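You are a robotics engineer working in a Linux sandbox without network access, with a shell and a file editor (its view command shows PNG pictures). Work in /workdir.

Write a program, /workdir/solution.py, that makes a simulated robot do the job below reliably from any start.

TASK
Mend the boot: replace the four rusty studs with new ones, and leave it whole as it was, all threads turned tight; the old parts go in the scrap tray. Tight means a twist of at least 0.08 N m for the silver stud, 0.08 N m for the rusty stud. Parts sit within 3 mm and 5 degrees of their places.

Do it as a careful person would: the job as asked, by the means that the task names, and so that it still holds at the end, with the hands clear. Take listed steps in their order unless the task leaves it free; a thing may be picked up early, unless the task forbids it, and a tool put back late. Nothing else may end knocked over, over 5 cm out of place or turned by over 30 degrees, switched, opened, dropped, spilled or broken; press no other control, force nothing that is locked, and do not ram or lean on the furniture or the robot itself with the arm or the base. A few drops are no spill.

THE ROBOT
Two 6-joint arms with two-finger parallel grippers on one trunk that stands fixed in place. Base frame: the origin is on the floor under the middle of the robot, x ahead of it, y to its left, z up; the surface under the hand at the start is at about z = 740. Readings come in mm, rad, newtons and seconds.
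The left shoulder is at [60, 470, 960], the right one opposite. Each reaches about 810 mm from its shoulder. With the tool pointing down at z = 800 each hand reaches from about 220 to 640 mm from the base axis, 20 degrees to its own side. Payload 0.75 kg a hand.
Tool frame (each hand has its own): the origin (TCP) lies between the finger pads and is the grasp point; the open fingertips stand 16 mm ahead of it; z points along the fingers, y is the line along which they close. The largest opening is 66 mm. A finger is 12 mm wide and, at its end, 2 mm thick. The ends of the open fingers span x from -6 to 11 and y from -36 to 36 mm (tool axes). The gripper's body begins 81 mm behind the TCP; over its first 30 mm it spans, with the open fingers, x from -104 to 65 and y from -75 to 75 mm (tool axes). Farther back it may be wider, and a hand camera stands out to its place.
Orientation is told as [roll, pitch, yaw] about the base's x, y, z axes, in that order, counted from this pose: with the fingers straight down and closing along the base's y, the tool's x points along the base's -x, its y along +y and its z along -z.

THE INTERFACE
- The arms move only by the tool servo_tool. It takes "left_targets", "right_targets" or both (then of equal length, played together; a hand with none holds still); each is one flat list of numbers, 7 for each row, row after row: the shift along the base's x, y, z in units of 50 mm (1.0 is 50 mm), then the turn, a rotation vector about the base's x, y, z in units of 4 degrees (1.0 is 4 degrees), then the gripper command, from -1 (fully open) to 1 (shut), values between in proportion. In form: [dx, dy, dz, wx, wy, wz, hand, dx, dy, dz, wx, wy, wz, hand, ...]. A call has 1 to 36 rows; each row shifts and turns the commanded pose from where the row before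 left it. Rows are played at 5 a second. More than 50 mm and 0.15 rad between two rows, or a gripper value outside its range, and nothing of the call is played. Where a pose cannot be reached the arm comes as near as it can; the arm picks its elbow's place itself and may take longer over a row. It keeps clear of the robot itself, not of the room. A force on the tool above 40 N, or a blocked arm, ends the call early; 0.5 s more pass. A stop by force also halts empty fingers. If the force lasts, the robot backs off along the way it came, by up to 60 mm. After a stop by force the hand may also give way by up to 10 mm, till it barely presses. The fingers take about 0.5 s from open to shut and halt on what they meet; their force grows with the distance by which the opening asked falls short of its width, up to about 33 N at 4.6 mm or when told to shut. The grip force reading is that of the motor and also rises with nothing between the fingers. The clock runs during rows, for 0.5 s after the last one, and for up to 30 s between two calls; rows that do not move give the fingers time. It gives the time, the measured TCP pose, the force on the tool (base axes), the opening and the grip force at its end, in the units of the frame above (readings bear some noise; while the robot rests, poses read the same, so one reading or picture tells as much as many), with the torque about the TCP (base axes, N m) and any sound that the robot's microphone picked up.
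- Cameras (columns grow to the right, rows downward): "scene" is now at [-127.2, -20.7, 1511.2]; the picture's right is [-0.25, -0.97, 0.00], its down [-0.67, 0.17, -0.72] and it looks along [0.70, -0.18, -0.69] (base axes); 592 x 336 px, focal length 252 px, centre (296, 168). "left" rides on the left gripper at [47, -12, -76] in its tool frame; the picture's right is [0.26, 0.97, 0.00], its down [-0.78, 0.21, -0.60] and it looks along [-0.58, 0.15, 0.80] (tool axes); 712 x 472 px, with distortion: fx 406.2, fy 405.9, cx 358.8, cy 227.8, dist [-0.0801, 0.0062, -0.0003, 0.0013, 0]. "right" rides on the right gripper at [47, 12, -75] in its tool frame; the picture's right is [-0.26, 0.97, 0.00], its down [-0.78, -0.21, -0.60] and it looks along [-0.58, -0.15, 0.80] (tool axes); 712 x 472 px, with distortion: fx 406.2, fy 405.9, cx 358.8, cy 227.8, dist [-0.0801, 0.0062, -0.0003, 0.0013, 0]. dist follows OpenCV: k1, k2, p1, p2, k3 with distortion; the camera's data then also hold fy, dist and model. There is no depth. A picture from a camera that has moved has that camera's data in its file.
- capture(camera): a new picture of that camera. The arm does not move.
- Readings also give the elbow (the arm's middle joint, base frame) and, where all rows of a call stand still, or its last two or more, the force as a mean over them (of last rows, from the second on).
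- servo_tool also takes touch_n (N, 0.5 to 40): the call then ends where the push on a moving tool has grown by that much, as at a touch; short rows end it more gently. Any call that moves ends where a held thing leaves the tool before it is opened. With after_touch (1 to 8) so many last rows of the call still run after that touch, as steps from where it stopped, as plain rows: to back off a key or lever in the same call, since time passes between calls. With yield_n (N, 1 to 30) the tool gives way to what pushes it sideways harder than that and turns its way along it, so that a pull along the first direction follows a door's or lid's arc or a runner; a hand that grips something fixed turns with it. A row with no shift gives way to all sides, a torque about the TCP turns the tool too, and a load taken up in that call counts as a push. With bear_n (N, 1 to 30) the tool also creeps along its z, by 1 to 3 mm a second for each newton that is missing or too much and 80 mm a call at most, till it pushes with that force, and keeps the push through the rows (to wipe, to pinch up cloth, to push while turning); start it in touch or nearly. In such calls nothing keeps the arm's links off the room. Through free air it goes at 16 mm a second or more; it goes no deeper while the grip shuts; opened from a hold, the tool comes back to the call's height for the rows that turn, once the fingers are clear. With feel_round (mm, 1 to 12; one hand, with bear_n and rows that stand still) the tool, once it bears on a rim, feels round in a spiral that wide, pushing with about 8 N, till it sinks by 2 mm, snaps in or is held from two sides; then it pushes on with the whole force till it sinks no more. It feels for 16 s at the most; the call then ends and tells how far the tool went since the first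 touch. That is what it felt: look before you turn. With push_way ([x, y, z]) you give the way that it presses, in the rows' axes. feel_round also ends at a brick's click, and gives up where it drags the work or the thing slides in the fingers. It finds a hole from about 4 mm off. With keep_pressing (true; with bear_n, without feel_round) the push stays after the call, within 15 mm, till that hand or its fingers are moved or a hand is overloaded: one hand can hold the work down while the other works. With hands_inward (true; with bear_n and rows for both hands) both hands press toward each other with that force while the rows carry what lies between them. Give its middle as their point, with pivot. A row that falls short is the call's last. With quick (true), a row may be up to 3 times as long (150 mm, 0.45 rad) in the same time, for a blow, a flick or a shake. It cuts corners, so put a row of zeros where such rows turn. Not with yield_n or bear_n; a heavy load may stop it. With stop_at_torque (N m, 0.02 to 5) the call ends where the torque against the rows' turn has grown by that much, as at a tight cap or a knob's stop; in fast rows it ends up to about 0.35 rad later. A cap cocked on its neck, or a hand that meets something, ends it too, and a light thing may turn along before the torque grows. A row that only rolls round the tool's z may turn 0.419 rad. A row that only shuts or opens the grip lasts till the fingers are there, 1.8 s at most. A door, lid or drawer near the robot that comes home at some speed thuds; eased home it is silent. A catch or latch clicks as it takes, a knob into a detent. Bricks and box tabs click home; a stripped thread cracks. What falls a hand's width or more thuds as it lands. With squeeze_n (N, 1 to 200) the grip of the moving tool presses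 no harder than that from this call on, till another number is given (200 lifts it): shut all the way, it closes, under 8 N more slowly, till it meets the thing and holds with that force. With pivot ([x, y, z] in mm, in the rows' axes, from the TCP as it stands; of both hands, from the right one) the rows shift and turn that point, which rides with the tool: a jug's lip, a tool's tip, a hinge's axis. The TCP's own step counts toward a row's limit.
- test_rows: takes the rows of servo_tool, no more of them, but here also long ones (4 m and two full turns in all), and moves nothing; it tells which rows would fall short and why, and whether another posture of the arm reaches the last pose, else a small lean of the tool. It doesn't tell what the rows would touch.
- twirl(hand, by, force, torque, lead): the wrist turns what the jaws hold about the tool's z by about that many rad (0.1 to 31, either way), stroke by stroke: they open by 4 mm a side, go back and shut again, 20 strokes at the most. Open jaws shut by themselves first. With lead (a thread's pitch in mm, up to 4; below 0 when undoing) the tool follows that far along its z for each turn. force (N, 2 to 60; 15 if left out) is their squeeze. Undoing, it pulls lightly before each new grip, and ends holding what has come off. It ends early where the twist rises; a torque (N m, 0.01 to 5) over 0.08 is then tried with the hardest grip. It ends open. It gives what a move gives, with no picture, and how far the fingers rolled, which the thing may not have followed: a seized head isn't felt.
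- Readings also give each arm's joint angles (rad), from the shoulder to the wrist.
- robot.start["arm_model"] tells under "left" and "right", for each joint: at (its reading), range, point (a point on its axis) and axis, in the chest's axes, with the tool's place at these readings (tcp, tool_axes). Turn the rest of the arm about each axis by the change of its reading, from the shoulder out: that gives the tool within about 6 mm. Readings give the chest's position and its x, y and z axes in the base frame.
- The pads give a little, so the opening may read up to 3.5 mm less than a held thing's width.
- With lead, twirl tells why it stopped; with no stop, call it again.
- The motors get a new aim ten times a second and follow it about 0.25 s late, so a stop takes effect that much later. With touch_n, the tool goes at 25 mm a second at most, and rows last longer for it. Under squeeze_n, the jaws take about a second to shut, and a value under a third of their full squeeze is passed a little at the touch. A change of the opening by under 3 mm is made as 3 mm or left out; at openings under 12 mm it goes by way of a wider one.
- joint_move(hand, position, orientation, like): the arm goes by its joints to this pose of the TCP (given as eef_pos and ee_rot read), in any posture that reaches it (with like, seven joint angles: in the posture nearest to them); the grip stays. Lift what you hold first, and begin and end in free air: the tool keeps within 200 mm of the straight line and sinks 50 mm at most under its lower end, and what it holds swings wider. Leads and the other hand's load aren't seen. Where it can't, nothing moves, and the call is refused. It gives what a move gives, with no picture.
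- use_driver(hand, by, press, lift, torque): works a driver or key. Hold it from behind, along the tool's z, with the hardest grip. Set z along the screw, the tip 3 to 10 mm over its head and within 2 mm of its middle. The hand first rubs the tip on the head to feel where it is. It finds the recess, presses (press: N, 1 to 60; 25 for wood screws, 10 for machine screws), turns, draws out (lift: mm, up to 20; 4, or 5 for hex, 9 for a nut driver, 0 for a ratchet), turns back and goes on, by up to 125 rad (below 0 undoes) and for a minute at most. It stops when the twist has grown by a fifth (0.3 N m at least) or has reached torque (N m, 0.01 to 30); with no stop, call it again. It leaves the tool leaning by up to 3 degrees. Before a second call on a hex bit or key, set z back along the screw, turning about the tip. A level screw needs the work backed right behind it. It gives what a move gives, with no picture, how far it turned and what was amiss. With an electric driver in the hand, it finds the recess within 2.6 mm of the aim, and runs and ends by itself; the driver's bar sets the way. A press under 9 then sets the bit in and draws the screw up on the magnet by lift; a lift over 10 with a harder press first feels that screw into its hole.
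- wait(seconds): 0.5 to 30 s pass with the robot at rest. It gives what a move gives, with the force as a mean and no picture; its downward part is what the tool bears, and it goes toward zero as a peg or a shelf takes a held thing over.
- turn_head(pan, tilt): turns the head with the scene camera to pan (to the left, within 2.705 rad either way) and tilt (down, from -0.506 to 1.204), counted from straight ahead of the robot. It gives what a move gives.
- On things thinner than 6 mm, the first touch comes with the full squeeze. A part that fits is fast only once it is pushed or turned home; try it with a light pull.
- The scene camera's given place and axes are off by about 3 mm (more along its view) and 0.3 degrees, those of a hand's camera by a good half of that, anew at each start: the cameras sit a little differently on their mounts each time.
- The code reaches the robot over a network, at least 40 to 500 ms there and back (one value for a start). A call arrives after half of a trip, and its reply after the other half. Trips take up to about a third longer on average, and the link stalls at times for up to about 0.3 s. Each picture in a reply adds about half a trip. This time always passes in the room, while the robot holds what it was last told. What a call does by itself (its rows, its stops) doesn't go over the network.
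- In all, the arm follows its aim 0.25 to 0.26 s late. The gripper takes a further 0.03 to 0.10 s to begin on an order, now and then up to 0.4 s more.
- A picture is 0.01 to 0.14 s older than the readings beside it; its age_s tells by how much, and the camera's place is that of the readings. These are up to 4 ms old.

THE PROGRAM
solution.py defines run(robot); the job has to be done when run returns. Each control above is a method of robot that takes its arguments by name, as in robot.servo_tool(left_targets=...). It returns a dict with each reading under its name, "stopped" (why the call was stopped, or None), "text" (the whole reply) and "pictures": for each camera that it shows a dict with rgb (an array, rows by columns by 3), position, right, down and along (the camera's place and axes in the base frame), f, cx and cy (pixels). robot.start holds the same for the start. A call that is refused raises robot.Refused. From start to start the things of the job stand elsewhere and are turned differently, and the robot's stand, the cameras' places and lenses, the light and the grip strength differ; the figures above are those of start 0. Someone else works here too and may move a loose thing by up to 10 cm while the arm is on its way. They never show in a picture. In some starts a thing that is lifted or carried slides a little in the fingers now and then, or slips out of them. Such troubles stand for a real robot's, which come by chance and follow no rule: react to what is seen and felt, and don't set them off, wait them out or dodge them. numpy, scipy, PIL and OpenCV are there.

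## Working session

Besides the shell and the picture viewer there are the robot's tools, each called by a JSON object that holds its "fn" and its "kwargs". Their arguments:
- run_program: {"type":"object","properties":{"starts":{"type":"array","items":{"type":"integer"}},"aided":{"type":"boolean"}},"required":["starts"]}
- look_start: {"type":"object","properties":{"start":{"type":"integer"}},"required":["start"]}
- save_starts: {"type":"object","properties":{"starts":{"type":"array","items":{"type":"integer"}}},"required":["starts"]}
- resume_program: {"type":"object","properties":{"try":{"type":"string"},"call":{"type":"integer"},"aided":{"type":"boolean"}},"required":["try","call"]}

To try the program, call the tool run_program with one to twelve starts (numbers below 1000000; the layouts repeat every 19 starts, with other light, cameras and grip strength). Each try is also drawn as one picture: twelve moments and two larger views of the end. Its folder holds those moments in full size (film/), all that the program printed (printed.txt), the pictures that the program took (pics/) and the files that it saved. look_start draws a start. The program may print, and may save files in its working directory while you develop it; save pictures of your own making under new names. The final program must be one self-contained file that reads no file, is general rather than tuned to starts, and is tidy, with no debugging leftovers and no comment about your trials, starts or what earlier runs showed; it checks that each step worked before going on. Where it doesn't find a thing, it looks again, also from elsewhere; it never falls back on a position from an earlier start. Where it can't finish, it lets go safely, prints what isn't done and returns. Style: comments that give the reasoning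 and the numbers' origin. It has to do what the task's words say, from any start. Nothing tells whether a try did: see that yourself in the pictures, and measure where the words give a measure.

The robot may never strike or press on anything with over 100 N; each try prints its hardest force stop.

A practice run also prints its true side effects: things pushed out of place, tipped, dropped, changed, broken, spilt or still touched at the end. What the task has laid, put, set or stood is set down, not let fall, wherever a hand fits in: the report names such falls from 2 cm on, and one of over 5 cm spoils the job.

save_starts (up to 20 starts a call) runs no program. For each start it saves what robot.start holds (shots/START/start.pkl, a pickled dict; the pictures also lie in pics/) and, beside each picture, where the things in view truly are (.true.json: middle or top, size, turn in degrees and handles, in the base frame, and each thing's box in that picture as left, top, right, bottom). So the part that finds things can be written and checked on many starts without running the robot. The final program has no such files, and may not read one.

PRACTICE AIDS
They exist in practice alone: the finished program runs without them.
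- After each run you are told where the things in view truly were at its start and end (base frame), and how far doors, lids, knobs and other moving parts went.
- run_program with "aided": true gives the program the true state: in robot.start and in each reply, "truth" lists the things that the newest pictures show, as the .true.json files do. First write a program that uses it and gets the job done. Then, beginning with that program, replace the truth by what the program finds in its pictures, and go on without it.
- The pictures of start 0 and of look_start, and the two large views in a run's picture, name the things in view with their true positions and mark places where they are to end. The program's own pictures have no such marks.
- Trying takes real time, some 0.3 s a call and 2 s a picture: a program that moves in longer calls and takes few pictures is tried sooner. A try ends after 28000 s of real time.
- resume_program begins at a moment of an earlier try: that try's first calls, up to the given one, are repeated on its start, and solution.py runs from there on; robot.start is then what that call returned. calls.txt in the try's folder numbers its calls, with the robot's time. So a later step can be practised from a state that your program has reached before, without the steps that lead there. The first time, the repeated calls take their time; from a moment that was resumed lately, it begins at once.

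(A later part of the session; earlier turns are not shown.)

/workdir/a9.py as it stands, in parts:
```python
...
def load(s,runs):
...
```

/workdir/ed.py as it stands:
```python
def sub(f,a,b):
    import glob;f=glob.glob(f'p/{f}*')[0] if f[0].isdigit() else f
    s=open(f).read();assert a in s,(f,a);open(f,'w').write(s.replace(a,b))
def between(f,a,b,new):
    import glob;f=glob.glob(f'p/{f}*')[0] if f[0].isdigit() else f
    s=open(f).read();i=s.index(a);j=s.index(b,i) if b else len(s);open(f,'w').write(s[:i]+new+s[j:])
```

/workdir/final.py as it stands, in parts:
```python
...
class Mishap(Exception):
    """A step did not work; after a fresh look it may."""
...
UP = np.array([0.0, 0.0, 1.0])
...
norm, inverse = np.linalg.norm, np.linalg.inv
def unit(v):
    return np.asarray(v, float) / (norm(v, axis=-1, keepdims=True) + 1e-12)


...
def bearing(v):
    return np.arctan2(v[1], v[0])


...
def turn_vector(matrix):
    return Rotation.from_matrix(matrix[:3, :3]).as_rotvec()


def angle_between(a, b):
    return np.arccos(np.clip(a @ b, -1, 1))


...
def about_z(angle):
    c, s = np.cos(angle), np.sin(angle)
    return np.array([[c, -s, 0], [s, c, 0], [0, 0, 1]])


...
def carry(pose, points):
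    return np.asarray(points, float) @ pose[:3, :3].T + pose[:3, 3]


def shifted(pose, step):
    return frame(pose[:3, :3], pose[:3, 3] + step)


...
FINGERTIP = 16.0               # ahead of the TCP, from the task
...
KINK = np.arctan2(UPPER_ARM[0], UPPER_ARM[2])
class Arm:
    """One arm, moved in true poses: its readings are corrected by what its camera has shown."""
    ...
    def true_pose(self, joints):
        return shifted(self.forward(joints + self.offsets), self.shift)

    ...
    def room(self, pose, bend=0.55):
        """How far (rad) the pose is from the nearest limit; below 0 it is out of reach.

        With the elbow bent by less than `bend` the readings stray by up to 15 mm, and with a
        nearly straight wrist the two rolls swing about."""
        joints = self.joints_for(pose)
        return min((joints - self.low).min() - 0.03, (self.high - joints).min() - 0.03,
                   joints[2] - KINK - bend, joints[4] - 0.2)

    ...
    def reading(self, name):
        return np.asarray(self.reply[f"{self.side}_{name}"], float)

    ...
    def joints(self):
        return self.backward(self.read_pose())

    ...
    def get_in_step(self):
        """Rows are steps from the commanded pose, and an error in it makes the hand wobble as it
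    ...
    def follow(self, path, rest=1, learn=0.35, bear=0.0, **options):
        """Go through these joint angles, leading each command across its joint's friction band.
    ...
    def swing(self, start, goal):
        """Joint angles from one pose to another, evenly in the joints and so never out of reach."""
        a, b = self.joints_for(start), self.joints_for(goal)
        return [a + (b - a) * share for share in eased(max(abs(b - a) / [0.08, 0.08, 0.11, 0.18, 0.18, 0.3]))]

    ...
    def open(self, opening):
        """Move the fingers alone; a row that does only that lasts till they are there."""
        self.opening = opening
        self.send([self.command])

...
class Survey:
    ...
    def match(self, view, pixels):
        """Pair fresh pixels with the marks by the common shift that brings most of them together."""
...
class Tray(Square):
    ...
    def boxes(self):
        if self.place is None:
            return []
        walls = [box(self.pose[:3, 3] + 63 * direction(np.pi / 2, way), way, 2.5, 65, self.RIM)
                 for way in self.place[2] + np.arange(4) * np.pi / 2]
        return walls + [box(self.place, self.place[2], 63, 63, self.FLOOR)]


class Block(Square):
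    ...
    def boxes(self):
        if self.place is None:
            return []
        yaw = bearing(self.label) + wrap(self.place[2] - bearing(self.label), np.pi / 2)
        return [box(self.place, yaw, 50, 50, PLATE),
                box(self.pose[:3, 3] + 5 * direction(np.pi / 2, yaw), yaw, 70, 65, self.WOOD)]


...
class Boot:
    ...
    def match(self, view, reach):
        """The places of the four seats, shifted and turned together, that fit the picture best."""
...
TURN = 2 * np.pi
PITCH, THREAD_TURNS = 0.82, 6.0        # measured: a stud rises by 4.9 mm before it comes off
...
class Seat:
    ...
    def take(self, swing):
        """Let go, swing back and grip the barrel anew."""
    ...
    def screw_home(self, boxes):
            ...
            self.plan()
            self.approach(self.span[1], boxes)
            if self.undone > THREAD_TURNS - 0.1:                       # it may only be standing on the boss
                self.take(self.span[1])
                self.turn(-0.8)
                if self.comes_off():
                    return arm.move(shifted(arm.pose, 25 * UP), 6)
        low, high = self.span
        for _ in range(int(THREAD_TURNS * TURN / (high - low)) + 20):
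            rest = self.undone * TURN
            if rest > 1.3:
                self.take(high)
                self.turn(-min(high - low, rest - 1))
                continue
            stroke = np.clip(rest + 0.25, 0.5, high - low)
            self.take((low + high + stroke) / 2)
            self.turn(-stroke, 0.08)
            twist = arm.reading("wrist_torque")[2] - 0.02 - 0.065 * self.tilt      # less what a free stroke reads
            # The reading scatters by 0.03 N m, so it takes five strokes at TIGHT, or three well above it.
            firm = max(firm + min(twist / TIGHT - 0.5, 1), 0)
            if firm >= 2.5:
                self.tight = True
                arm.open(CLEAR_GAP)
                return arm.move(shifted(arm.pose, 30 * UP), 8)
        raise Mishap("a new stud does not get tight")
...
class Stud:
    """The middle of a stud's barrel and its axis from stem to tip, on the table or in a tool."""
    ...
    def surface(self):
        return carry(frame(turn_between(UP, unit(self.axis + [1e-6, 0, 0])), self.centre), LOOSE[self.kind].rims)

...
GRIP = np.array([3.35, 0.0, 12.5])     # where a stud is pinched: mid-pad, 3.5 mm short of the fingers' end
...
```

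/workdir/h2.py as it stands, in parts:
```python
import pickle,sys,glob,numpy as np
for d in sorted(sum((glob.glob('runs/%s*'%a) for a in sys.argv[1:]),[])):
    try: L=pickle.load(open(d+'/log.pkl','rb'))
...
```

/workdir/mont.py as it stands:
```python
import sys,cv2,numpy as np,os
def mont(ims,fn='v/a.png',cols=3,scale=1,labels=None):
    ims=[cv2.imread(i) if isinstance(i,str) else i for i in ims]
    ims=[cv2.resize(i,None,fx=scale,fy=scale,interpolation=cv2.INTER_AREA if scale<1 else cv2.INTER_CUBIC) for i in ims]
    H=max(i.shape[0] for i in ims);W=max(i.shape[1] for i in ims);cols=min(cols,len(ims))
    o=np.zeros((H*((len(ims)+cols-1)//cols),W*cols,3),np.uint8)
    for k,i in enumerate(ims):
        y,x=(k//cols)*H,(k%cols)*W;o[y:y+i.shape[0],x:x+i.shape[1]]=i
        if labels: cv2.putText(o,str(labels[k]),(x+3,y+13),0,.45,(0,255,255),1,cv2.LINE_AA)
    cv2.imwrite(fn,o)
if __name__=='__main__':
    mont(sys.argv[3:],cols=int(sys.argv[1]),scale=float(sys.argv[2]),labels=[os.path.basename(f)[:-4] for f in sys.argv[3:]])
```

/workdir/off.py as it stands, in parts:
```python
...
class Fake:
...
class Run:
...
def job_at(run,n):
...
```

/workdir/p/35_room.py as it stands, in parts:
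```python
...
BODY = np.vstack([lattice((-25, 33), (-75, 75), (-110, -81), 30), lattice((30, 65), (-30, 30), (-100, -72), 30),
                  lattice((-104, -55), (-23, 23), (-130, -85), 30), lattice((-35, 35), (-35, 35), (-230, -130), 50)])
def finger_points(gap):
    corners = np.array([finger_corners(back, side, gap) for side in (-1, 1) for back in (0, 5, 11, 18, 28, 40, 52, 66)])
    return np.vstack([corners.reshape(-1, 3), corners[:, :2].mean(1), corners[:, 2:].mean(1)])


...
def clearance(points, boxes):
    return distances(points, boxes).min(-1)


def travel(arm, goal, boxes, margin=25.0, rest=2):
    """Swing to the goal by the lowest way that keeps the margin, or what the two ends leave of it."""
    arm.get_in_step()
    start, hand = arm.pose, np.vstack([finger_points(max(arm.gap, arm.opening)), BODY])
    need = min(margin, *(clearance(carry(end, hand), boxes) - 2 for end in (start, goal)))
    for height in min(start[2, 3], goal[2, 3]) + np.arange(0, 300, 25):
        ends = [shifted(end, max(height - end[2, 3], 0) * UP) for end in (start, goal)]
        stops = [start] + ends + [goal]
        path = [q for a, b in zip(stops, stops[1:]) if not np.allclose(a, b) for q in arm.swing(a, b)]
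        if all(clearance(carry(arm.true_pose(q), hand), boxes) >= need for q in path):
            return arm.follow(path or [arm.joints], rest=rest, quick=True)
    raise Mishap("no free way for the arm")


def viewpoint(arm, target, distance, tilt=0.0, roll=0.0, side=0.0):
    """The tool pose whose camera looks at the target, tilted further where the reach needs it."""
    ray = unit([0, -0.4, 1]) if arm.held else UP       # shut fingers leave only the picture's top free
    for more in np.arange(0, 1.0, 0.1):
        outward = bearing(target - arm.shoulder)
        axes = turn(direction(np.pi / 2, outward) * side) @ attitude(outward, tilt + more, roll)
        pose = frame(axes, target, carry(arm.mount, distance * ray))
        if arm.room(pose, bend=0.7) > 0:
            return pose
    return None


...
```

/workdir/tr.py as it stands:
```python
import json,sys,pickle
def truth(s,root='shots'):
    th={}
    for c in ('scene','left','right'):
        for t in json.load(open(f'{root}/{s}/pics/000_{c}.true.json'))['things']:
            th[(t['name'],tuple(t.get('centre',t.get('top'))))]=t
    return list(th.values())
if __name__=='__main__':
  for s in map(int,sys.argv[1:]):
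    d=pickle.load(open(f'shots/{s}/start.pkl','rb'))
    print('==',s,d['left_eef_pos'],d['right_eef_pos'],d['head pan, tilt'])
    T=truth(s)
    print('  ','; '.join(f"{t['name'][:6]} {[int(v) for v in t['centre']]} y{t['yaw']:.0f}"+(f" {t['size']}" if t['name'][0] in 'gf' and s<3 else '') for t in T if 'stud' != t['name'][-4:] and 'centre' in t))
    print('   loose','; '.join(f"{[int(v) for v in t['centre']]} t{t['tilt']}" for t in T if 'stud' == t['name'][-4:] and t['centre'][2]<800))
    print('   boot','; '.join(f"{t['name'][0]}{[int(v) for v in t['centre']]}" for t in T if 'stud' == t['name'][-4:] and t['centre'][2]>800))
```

```bash
cd /workdir && cat > h4.py <<'E'
from off import *
import re
for run in sys.argv[1:]:
    R=Run(run);X=Arm(R.fake,'right');N={e['n']:e for e in R.log};print(run)
    ns=[]
    for l in open(f'runs/{run}/out.txt'):
        m=re.match(r'\[(\d+) \d+s\] +(turn|firm) (\S+) (\S+)',l)
        if m and m[2]=='turn' and float(m[3])<0: ns.append((int(m[1]),float(m[3])))
        if m and m[2]=='firm' and float(m[4])>=2.5: break
    k=[i for i,(n,a) in enumerate(ns) if not N[n]['kw'].get('quick')][0]
    for n,a in ns[k-2:k+7]:
        e=[e for e in R.log if e['n']<n and e['call']=='capture'][-1];X.offsets,X.shift,X.mount,_,X.given_mount=e['cal']
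        f=[e for e in R.log if e['n']>n and e['call']=='capture'][0]
        b=lambda e:np.array([t['centre'][:2]+[t['yaw']] for t in e['r']['truth'] if 'boot' in t['name']][0])
        X.reply=N[n-1]['r'];P=X.pose;T0=X.reading('wrist_torque');X.reply=N[n]['r'];Q=X.pose;A=about_z(bearing(Q[:3,3]-X.shoulder))
        print(n,a,'did %.2f'%turn_vector(Q@inverse(P))[2],'T0',T0@A,'T',X.reading('wrist_torque')@A,'F',(X.reading('wrist_force')@A).round(1),'lag',((N[n]['cmd']-N[n]['q'])*1000).round().astype(int),'q2 %.2f q4 %.2f'%(X.joints[2],X.joints[4]),b(f)-b(e))
E
python h4.py 034_start1003 034_start72 034_start1004 034_start57 034_start113 | sed -E 's/\[ +/[/g; s/ +/ /g'
```

```text
034_start1003
430 -1.6 did -1.61 T0 [-0.09 0.01 -0.02] T [0.15 -0.13 0.09] F [-12.6 -2.1 -0.1] lag [3 -5 -21 -7 4 -6] q2 0.86 q4 1.03 [0. 0. 0.]
434 -0.7 did -0.71 T0 [-0.1 -0.03 -0.05] T [0.17 0.18 0.03] F [12.4 -1.8 -2.1] lag [4 -40 -1 -5 -1 -4] q2 1.25 q4 0.46 [1. 0. 0.]
438 -1.25 did -1.25 T0 [-0.11 -0.16 -0.06] T [0.06 -0.04 0.13] F [-7.9 -1.6 0.7] lag [3 -5 -22 0 4 -2] q2 1.02 q4 0.85 [0. 0. 0.]
444 -0.5 did -0.50 T0 [0.11 0.12 0.06] T [0.02 -0.11 0.13] F [-4.7 -1.2 -0.4] lag [1 -3 -23 12 10 -11] q2 1.22 q4 0.53 [0. 0. 0.]
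448 -0.5 did -0.49 T0 [-0.02 0.13 0.04] T [0.05 -0.19 0.1 ] F [-3.5 -1. -0.2] lag [4 -4 -20 -13 7 15] q2 1.22 q4 0.53 [0. 0. 0.]
452 -0.5 did -0.50 T0 [-0.02 0.07 -0.11] T [0.06 0.08 0.03] F [-5.4 -0.9 0.5] lag [2 -5 -17 -1 2 -1] q2 1.21 q4 0.54 [0. 1. 0.]
456 -0.5 did -0.49 T0 [-0.1 -0.09 -0.09] T [0.05 -0.16 0.11] F [-4.5 -0.8 -0.5] lag [2 -4 -20 -3 8 7] q2 1.22 q4 0.53 [0. 0. 0.]
460 -0.5 did -0.49 T0 [-0.02 0.01 -0.07] T [0.11 -0.21 0.19] F [-2.5 -1.1 -0.7] lag [4 -6 -18 -2 12 8] q2 1.21 q4 0.53 [0. 0. 0.]
464 -0.5 did -0.50 T0 [-0.18 -0.04 -0.1 ] T [0.06 0.01 0.13] F [-6.2 -1.7 -0.2] lag [1 -7 -13 0 -1 0] q2 1.22 q4 0.53 [0. 0. 0.]
034_start72
354 -1.6 did -1.61 T0 [-0.09 -0.07 -0.08] T [0.14 -0.11 0.09] F [-13.5 -2.4 0.6] lag [1 9 -46 -3 14 -8] q2 0.86 q4 1.03 [0. -1. 0.]
359 -0.7 did -0.71 T0 [0.11 0.15 0.1 ] T [0.13 -0.01 0.01] F [15.4 -0.6 -4.5] lag [3 -37 -10 -6 1 -1] q2 1.25 q4 0.46 [0. 0. 0.]
363 -1.25 did -1.25 T0 [0.05 0.23 0.07] T [0.16 -0.12 0.15] F [-13. -2.5 1.3] lag [1 1 -32 -2 2 0] q2 1.01 q4 0.84 [0. 1. 0.]
368 -0.5 did -0.50 T0 [-0.21 -0.11 -0.12] T [0. 0.04 0.06] F [-4.7 -0.8 -1.6] lag [1 2 -30 0 3 -2] q2 1.22 q4 0.53 [0. 0. 0.]
376 -0.5 did -0.50 T0 [0.08 -0.12 -0.04] T [0.08 -0.08 0.09] F [-7.3 -1.9 0. ] lag [2 0 -37 7 4 -7] q2 1.22 q4 0.53 [0. 0. 0.]
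383 -0.5 did -0.50 T0 [-0.02 0.12 -0.02] T [0.11 -0.02 0.01] F [-16. -0.8 4. ] lag [1 3 -28 -5 -7 1] q2 1.20 q4 0.55 [0. 0. 0.]
389 -0.5 did -0.50 T0 [0.06 0.17 0.1 ] T [0.01 -0.05 0.09] F [-9.3 -0.9 3. ] lag [-1 6 -36 -1 5 4] q2 1.22 q4 0.54 [0. 0. 0.]
394 -0.5 did -0.50 T0 [0.14 0.13 0.08] T [0.1 -0.01 0.11] F [-12.7 -1.5 2.9] lag [-1 2 -32 9 3 -7] q2 1.21 q4 0.53 [0. 0. 0.]
402 -0.5 did -0.49 T0 [0.04 0.11 -0.01] T [0.08 -0.09 0.13] F [-9.2 -0.5 2.7] lag [0 6 -33 0 5 4] q2 1.22 q4 0.53 [0. 1. 0.]
034_start1004
398 -1.4 did -1.41 T0 [-0.02 0.06 0.09] T [0.25 -0.27 0.1 ] F [-6.3 -2.1 0.2] lag [0 -11 -12 -2 0 -15] q2 0.81 q4 0.98 [0. 0. 0.]
403 -0.9 did -0.91 T0 [-0.02 0.17 0.06] T [0.11 -0.11 0.07] F [-10.1 -0.6 1. ] lag [2 -5 -19 6 0 -15] q2 1.14 q4 0.55 [0. 0. 0.]
407 -1.25 did -1.24 T0 [-0.03 0.11 0.02] T [0.11 -0.14 0.36] F [-9.9 -2.2 0.2] lag [3 -7 -16 -3 3 13] q2 0.89 q4 0.89 [0. 0. 0.]
411 -0.5 did -0.49 T0 [-0.22 -0.19 -0.15] T [0.03 -0.17 0.22] F [-6.5 -1.2 -0.3] lag [1 -10 -9 1 -2 12] q2 1.11 q4 0.58 [0. 0. 1.]
415 -0.5 did -0.49 T0 [-0.03 0.1 -0.01] T [0.06 -0.06 0.21] F [-1.3 -0.5 -1.4] lag [2 -11 -7 -1 -1 18] q2 1.11 q4 0.58 [0. 0. -1.]
034_start57
313 -2.2 did -2.21 T0 [-0.14 -0.22 -0.12] T [0.16 -0.19 0.09] F [-9.2 -2.1 -0.3] lag [2 -6 -20 -10 5 -5] q2 0.79 q4 1.27 [0. 0. 0.]
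317 -0.7 did -0.70 T0 [-0.05 0.14 -0.01] T [0.12 0.08 0.05] F [6.8 -1.3 -1.8] lag [4 -40 1 -1 -14 4] q2 1.28 q4 0.68 [0. 0. 0.]
322 -1.25 did -1.25 T0 [-0.06 -0.05 0.03] T [-0.02 -0.16 0.13] F [-0.6 -1.4 0.3] lag [-2 -7 -23 3 11 -7] q2 1.19 q4 0.83 [1. 2. 1.]
329 -0.5 did -0.48 T0 [-0.04 -0.04 -0.04] T [0.13 -0.13 0.34] F [-6.9 -1. -0.4] lag [5 -8 -21 -9 5 28] q2 1.33 q4 0.59 [0. 0. -1.]
333 -0.5 did -0.48 T0 [-0.12 -0.06 -0.05] T [0.06 -0.04 0.25] F [-4.6 -0.8 -1.4] lag [7 -9 -15 -16 2 38] q2 1.32 q4 0.60 [0. 0. 0.]
338 -0.5 did -0.48 T0 [0.06 0.12 0.1 ] T [0.04 -0.12 0.33] F [-2.7 -0.9 0.1] lag [5 -6 -22 -6 10 26] q2 1.32 q4 0.59 [0. 0. 0.]
034_start113
306 -2.0 did -2.01 T0 [-0.03 -0.18 -0.14] T [0.11 -0.09 0.08] F [-11. -1.4 0.7] lag [2 -10 -12 -4 -1 1] q2 0.80 q4 1.24 [0. 0. 0.]
310 -1.9 did -1.91 T0 [0.03 -0.2 -0.15] T [0.17 -0.17 0.15] F [-14.5 -2.3 0.6] lag [-1 -12 -13 -4 -6 -8] q2 0.93 q4 1.13 [0. 0. 0.]
317 -1.25 did -1.24 T0 [0.06 0.13 0.13] T [-0.09 -0.14 0.21] F [-4.4 -1.9 0.6] lag [4 -13 -8 0 1 9] q2 1.17 q4 0.83 [0. 0. 0.]
321 -0.5 did -0.49 T0 [-0.06 -0.11 -0.11] T [0.19 -0.27 0.22] F [-3.3 -0.9 0.1] lag [2 -9 -15 6 8 3] q2 1.34 q4 0.52 [0. 0. 0.]
325 -0.5 did -0.49 T0 [-0.12 0.01 -0.01] T [0.21 -0.13 0.22] F [-2.6 -1.5 -1.2] lag [2 -10 -14 9 11 1] q2 1.34 q4 0.52 [0. 0. 0.]
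```

```bash
cd /workdir && cat > h5.py <<'E'
from off import *
import re
D=[];F=Fake(0)
for d in sorted(glob.glob('runs/03[024]_*')+glob.glob('runs/028_*')):
    L=pickle.load(open(d+'/log.pkl','rb'));X=Arm(F,'right');N={e['n']:e for e in L}
    for l in open(d+'/out.txt'):
        m=re.match(r'\[(\d+) \d+s\] +turn (\S+)',l)
        if not m or N[int(m[1])]['kw'].get('quick') or N[int(m[1])]['r']['stopped'] or float(m[2])<-.7: continue
        n=int(m[1]);e=[e for e in L if e['n']<n and e['call']=='capture'][-1];X.offsets,X.shift,X.mount,_,X.given_mount=e['cal'];X.reply=N[n]['r'];Q=X.pose
        t=min([t for t in e['r']['truth'] if t['name'].endswith('stud')],key=lambda t:norm(np.array(t['centre'])-Q[:3,3]))
        tilt=angle_between(Q[:3,2],-UP);D.append((bearing(Q[:3,1])-np.radians(t['yaw']),X.reading('wrist_torque')[2]-.02-.065*tilt,tilt))
D=np.array(D);print(len(D),D[:,1].mean(),D[:,1].std())
for k in (4,6,8,10,12,14,16,18,20,24,32): z=np.mean((D[:,1]-D[:,1].mean())*np.exp(1j*k*D[:,0]));print(k,'%.3f'%(2*abs(z)),end='; ')
k=max(range(4,33,2),key=lambda k:abs(np.mean((D[:,1]-D[:,1].mean())*np.exp(1j*k*D[:,0]))));b=((D[:,0]*k/TURN)%1*8).astype(int)
print('\n',k,[(round(D[b==i,1].mean(),2),int((b==i).sum())) for i in range(8)])
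E
python h5.py | sed 's/np.float64//g'
```

```text
268 0.19627915764092937 0.09020504739443382
4 0.018; 6 0.007; 8 0.022; 10 0.015; 12 0.110; 14 0.030; 16 0.009; 18 0.002; 20 0.022; 24 0.045; 32 0.030; 
 12 [((0.22), 13), ((0.26), 20), ((0.26), 94), ((0.21), 40), ((0.14), 30), ((0.07), 26), ((0.09), 27), ((0.16), 18)]
```

```bash
cd /workdir; python - <<'E'
from ed import *
between('35','def travel(','def viewpoint(','''def travel(arm, goal, boxes, margin=25.0, rest=2):
    """Rise, swing across and sink to the goal, by the lowest way that keeps the margin.

    The arm sags as it swings, so less will do only for rising and sinking, and for a short way across."""
    arm.get_in_step()
    start, hand = arm.pose, np.vstack([finger_points(max(arm.gap, arm.opening)), BODY])
    least = min(clearance(carry(end, hand), boxes) for end in (start, goal))
    across = norm((carry(goal, hand) - carry(start, hand))[:, :2], axis=1).max()
    needs = np.minimum(least - 2 - abs(least) / 4 + np.array([0, across / 3, 0]), margin)
    for height in min(start[2, 3], goal[2, 3]) + np.arange(0, 300, 20):
        stops = [start] + [shifted(end, max(height - end[2, 3], 0) * UP) for end in (start, goal)] + [goal]
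        path = [(q, need) for a, b, need in zip(stops, stops[1:], needs) if not np.allclose(a, b) for q in arm.swing(a, b)]
        if all(clearance(carry(arm.true_pose(q), hand), boxes) >= need for q, need in path):
            return arm.follow([q for q, _ in path] or [arm.joints], rest=rest, quick=True)
    raise Mishap("no free way for the arm")


''')
sub('55',"        for _ in range(int(THREAD_TURNS * TURN / (high - low)) + 20):","        for count in range(int(THREAD_TURNS * TURN / (high - low)) + 20):")
sub('55','''            self.take((low + high + stroke) / 2)
''','''            # The twist swells and ebbs with each of the barrel's 12 faces, so the strokes end a third of one apart.
            self.take(np.clip((low + high + stroke) / 2 + (count % 3 - 1) * TURN / 36, low + stroke, high))
''')
E
cat > h6.py <<'E'
from off import *
import re,collections
src=open('p_old5/35_room.py').read();exec(src[src.index('def travel('):src.index('def viewpoint(')].replace('def travel(','def travel0('))
S=collections.Counter();W=[]
for d in sorted(glob.glob('runs/%s*'%sys.argv[1])):
    run=d[5:];J,R=job_at(run,150);prev=None
    for e in R.log:
        if e['call']=='capture':
            A=getattr(J,e['kw']['camera']);A.offsets,A.shift,A.mount,_,A.given_mount=e['cal'];continue
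        if e['n']>70 and e['kw'].get('quick') and e.get('free') and prev:
            A=getattr(J,e['side']);A.reply=prev;A.in_step=True;A.opening=0;goal=A.true_pose(e['want'])
            if norm((goal-A.pose)[:3,3])>25:
                A.follow=lambda p,**k:p;hand=np.vstack([finger_points(A.gap),BODY]);out=[]
                for f in (travel0,travel):
                    try: p=f(A,goal,J.boxes())
                    except Mishap: S[f.__name__+' none']+=1;print(run,e['n'],f.__name__,'none');continue
                    P=[A.true_pose(q) for q in p];mid=[clearance(carry(T,hand),J.boxes()) for T in P if min(norm((T-E)[:2,3]) for E in (A.pose,goal))>25]
                    S[f.__name__+' rows']+=len(p);S[f.__name__+' n']+=1;S[f.__name__+' <10']+=min(mid+[99])<10;S[f.__name__+' <18']+=min(mid+[99])<18
                    lim=min(min((q-A.low).min(),(A.high-q).min()) for q in p);S[f.__name__+' lim']+=lim<0;S[f.__name__+' straight']+=min(q[2] for q in p)<KINK+.1
        prev=e['r']
print(sorted((k,int(v)) for k,v in S.items()))
E
time python h6.py 034; grep -n -i -B1 -A1 "out of reach" runs/031_start1002/calls.txt | cut -c1-300 | head; head -3 runs/031_start1002/calls.txt | cut -c1-200
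```

```text
[('travel <10', 0), ('travel <18', 0), ('travel lim', 0), ('travel n', 1175), ('travel rows', 14173), ('travel straight', 5), ('travel0 <10', 1), ('travel0 <18', 36), ('travel0 lim', 0), ('travel0 n', 1175), ('travel0 rows', 13583), ('travel0 straight', 2)]
1 0.8 s joint_move
2 4.6 s servo_tool
3 4.7 s capture
real	0m28.072s
user	0m28.190s
sys	0m0.048s
```

```bash
cd /workdir && cat > h7.py <<'E'
from off import *
src=open('p_old5/35_room.py').read();exec(src[src.index('def travel('):src.index('def viewpoint(')].replace('def travel(','def travel0('))
for run,n in (('034_start1003',222),('034_start72',1048)):
    J,R=job_at(run,n-1);e=[e for e in R.log if e['n']==n][0];A=J.left;A.in_step=True;A.opening=0;goal=A.true_pose(e['want']);A.follow=lambda p,**k:p;hand=np.vstack([finger_points(A.gap),BODY])
    print(run,e['steps'],J.tray.boxes()[0])
    for f in (travel0,travel):
        P=[A.true_pose(q) for q in f(A,goal,J.boxes())];print(len(P),[(int(carry(T,FINGERTIP*UP)[2]),int(clearance(carry(T,hand),J.boxes()))) for T in P])
E
python h7.py | sed 's/np.float64//g'; grep -n "class Stud" -A32 p/20*.py; sed -n '/class Tray/,/class Block/p' p/45*.py
```

```text
034_start1003 11 [(526.3988021563057), (40.1918359788813), (0.47), 2.5, 65, 770.0]
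11 [(766, -2), (762, -2), (758, -2), (756, 1), (756, 7), (758, 12), (763, -2), (770, 12), (778, 37), (783, 37), (785, 31)]
19 [(777, 6), (798, 25), (819, 46), (828, 54), (826, 52), (821, 47), (815, 41), (810, 40), (809, 42), (809, 42), (811, 39), (815, 48), (821, 69), (825, 66), (827, 63), (821, 57), (806, 45), (791, 35), (785, 31)]
034_start72 15 [(527.6668426221818), (40.003355565444984), (0.4), 2.5, 65, 770.0]
15 [(777, 5), (776, 4), (776, 18), (777, 29), (778, 29), (779, 18), (780, 11), (782, 6), (783, 18), (784, 34), (785, 40), (786, 42), (786, 43), (786, 44), (786, 45)]
24 [(783, 11), (797, 25), (811, 39), (817, 45), (817, 44), (816, 44), (815, 45), (815, 52), (815, 58), (815, 54), (816, 47), (816, 41), (817, 42), (818, 47), (818, 57), (819, 68), (819, 75), (820, 77), (820, 78), (820, 79), (815, 74), (803, 62), (791, 50), (786, 45)]
class Tray(Square):
    FLOOR, RIM = TABLE + 4.0, TABLE + 30.0

    def __init__(self):
        super().__init__(lambda view: view.red, 65.0, TABLE, self.RIM)
        self.contents = []             # rusty studs, in the tray's own axes

    def holds(self, stud):
        return abs(carry(inverse(self.pose), stud.centre)[:2]).max() < 60 and stud.centre[2] < self.RIM

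    def boxes(self):
        if self.place is None:
            return []
        walls = [box(self.pose[:3, 3] + 63 * direction(np.pi / 2, way), way, 2.5, 65, self.RIM)
                 for way in self.place[2] + np.arange(4) * np.pi / 2]
        return walls + [box(self.place, self.place[2], 63, 63, self.FLOOR)]


class Block(Square):
```

```bash
cd /workdir && python - <<'E'
from ed import *
sub('35','''    start, hand = arm.pose, np.vstack([finger_points(max(arm.gap, arm.opening)), BODY])
    least''','''    start, hand = arm.pose, np.vstack([finger_points(max(arm.gap, arm.opening)), BODY])
    if arm.held:
        hand = np.vstack([hand, arm.held.surface()])
    least''')
E
grep -n "def surface" -A8 p/*.py; python fin.py && cp final.py solution.py && cp final.py final_035.py && python -c "import solution" && diff final_031.py final.py; cat > h8.py <<'E'
from off import *
J,R=job_at('034_start1003',221);e=[e for e in R.log if e['n']==222][0];A=J.left;A.in_step=True;A.opening=0;A.follow=lambda p,**k:p;A.held=Stud('new',GRIP,unit([.5,0,.86]))
print(A.held.surface().shape,len(travel(A,A.true_pose(e['want']),J.boxes())),len(travel(A,A.pose,J.boxes())))
E
python h8.py
```

```text
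p/60_find.py:17:    def surface(self):
p/60_find.py-18-        return carry(frame(turn_between(UP, unit(self.axis + [1e-6, 0, 0])), self.centre), LOOSE[self.kind].rims)
p/60_find.py-19-
p/60_find.py-20-    def box(self):
p/60_find.py-21-        return box(self.centre, bearing(self.axis), 10, 9, self.centre[2] + 11)
p/60_find.py-22-
p/60_find.py-23-
p/60_find.py-24-def fit_stud(patches, stud, slack, play, soft=False):
p/60_find.py-25-    """Improve a stud's pose by about `slack` mm (along x, y, z) and `play` rad (about y, toward y)."""
undefined set()
unused set()
1759 lines, longest 124
462c462
<         """Play commanded joint angles as rows of servo_tool; says whether stop_at_torque ended them."""
---
>         """Play commanded joint angles as rows of servo_tool."""
481,482d480
<                 if "stop_at_torque" in options and "torque" in stopped:
<                     return True
484d481
<         return False
500c497
<         stopped = self.send(commands[:-1] + [command] * (1 + rest), **options)
---
>         self.send(commands[:-1] + [command] * (1 + rest), **options)
504d500
<         return stopped
510c506
<         return self.follow([self.joints_for(blend(start, goal, share)) for share in eased(rows)], **options)
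---
>         self.follow([self.joints_for(blend(start, goal, share)) for share in eased(rows)], **options)
595c591,593
<     """Swing to the goal by the lowest way that keeps the margin, or what the two ends leave of it."""
---
>     """Rise, swing across and sink to the goal, by the lowest way that keeps the margin.
> 
>     The arm sags as it swings, so less will do only for rising and sinking, and for a short way across."""
598,604c596,605
<     need = min(margin, *(clearance(carry(end, hand), boxes) - 2 for end in (start, goal)))
<     for height in min(start[2, 3], goal[2, 3]) + np.arange(0, 300, 25):
<         ends = [shifted(end, max(height - end[2, 3], 0) * UP) for end in (start, goal)]
<         stops = [start] + ends + [goal]
<         path = [q for a, b in zip(stops, stops[1:]) if not np.allclose(a, b) for q in arm.swing(a, b)]
<         if all(clearance(carry(arm.true_pose(q), hand), boxes) >= need for q in path):
<             return arm.follow(path or [arm.joints], rest=rest, quick=True)
---
>     if arm.held:
>         hand = np.vstack([hand, arm.held.surface()])
>     least = min(clearance(carry(end, hand), boxes) for end in (start, goal))
>     across = norm((carry(goal, hand) - carry(start, hand))[:, :2], axis=1).max()
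>     needs = np.minimum(least - 2 - abs(least) / 4 + np.array([0, across / 3, 0]), margin)
>     for height in min(start[2, 3], goal[2, 3]) + np.arange(0, 300, 20):
>         stops = [start] + [shifted(end, max(height - end[2, 3], 0) * UP) for end in (start, goal)] + [goal]
>         path = [(q, need) for a, b, need in zip(stops, stops[1:], needs) if not np.allclose(a, b) for q in arm.swing(a, b)]
>         if all(clearance(carry(arm.true_pose(q), hand), boxes) >= need for q, need in path):
>             return arm.follow([q for q, _ in path] or [arm.joints], rest=rest, quick=True)
951c952
< TIGHT = 0.14                           # N m: the task's 0.08 and twice the reading's noise
---
> TIGHT = 0.08                           # N m, from the task
1008,1010c1009
<             if self.kind != "empty" and spot(view, SEATED["empty"], self.home, reach)[1] > 0.7:
<                 kind, self.kind, self.centre, self.undone = self.kind, "empty", self.home, THREAD_TURNS
<                 raise Dropped(kind, self.home)
---
>             self.check_not_fallen(view, reach)
1014a1014,1018
>     def check_not_fallen(self, view, reach):
>         if self.kind != "empty" and spot(view, SEATED["empty"], self.home, reach)[1] > 0.7:
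>             kind, self.kind, self.centre, self.undone = self.kind, "empty", self.home, THREAD_TURNS
>             raise Dropped(kind, self.home)
> 
1032c1036
<             self.sight()
---
>             view = self.sight()
1038a1043,1044
>             if gap < 5:                        # a bare boss has much the outline of a stud
>                 self.check_not_fallen(view, 8.0)
1045,1046c1051,1052
<     def turn(self, angle, pace=0.4, **options):
<         """Turn the gripped stud, above 0 undoing it; says whether stop_at_torque ended the turn."""
---
>     def turn(self, angle, pace=0.4):
>         """Turn the gripped stud, above 0 undoing it, by `pace` rad a row at the most."""
1053,1055c1059
<         stopped = arm.follow([arm.joints_for(pose) for pose in path], rest=0, learn=0, bear=3, quick=not options, **options)
<         if stopped:
<             angle = turn_vector(arm.pose @ inverse(start))[2]
---
>         arm.follow([arm.joints_for(pose) for pose in path], rest=0, learn=0, bear=3, quick=pace > 0.1)
1058d1061
<         return stopped
1141,1143c1144,1147
<         A slipping grip drags the boot, so the last strokes are short and slow. One is firm if it
<         stops at the torque or ends above it; friction can fake either, so three are asked for."""
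<         arm = self.arm
---
>         On a tight stud the fingers slip, at some 0.2 N m. That drags the boot, so the last strokes
>         are short and slow. They run to their end: after a stop by torque the hand turns back a
>         little, and that can loosen the stud."""
>         arm, firm = self.arm, 0.0
1147,1148c1151,1157
<         (low, high), firm = self.span, 0
<         for _ in range(int(THREAD_TURNS * TURN / (high - low)) + 20):
---
>             if self.undone > THREAD_TURNS - 0.1:                       # it may only be standing on the boss
>                 self.take(self.span[1])
>                 self.turn(-0.8)
>                 if self.comes_off():
>                     return arm.move(shifted(arm.pose, 25 * UP), 6)
>         low, high = self.span
>         for count in range(int(THREAD_TURNS * TURN / (high - low)) + 20):
1154,1158c1163,1171
<             stroke = np.clip(rest + 0.4, 0.6, high - low)
<             self.take((low + high + stroke) / 2)
<             stopped = self.turn(-stroke, 0.08, stop_at_torque=TIGHT)
<             firm += stopped or arm.reading("wrist_torque")[2] > TIGHT + 0.1 * self.tilt    # a leaning hand rubs more
<             if stopped or firm == 3:
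---
>             stroke = np.clip(rest + 0.25, 0.5, high - low)
>             # The twist swells and ebbs with each of the barrel's 12 faces, so the strokes end a third of one apart.
>             self.take(np.clip((low + high + stroke) / 2 + (count % 3 - 1) * TURN / 36, low + stroke, high))
>             self.turn(-stroke, 0.08)
>             twist = arm.reading("wrist_torque")[2] - 0.02 - 0.065 * self.tilt      # less what a free stroke reads
>             # The reading scatters by 0.03 N m, so it takes five strokes at TIGHT, or three well above it.
>             firm = max(firm + min(twist / TIGHT - 0.5, 1), 0)
>             if firm >= 2.5:
>                 self.tight = True
1160,1164c1173
<                 arm.move(shifted(arm.pose, 30 * UP), 8)
<                 if firm == 3:
<                     self.tight = True
<                     return
<                 self.approach((low + high + 0.6) / 2, boxes)
---
>                 return arm.move(shifted(arm.pose, 30 * UP), 8)
(72, 3) 19 1
```

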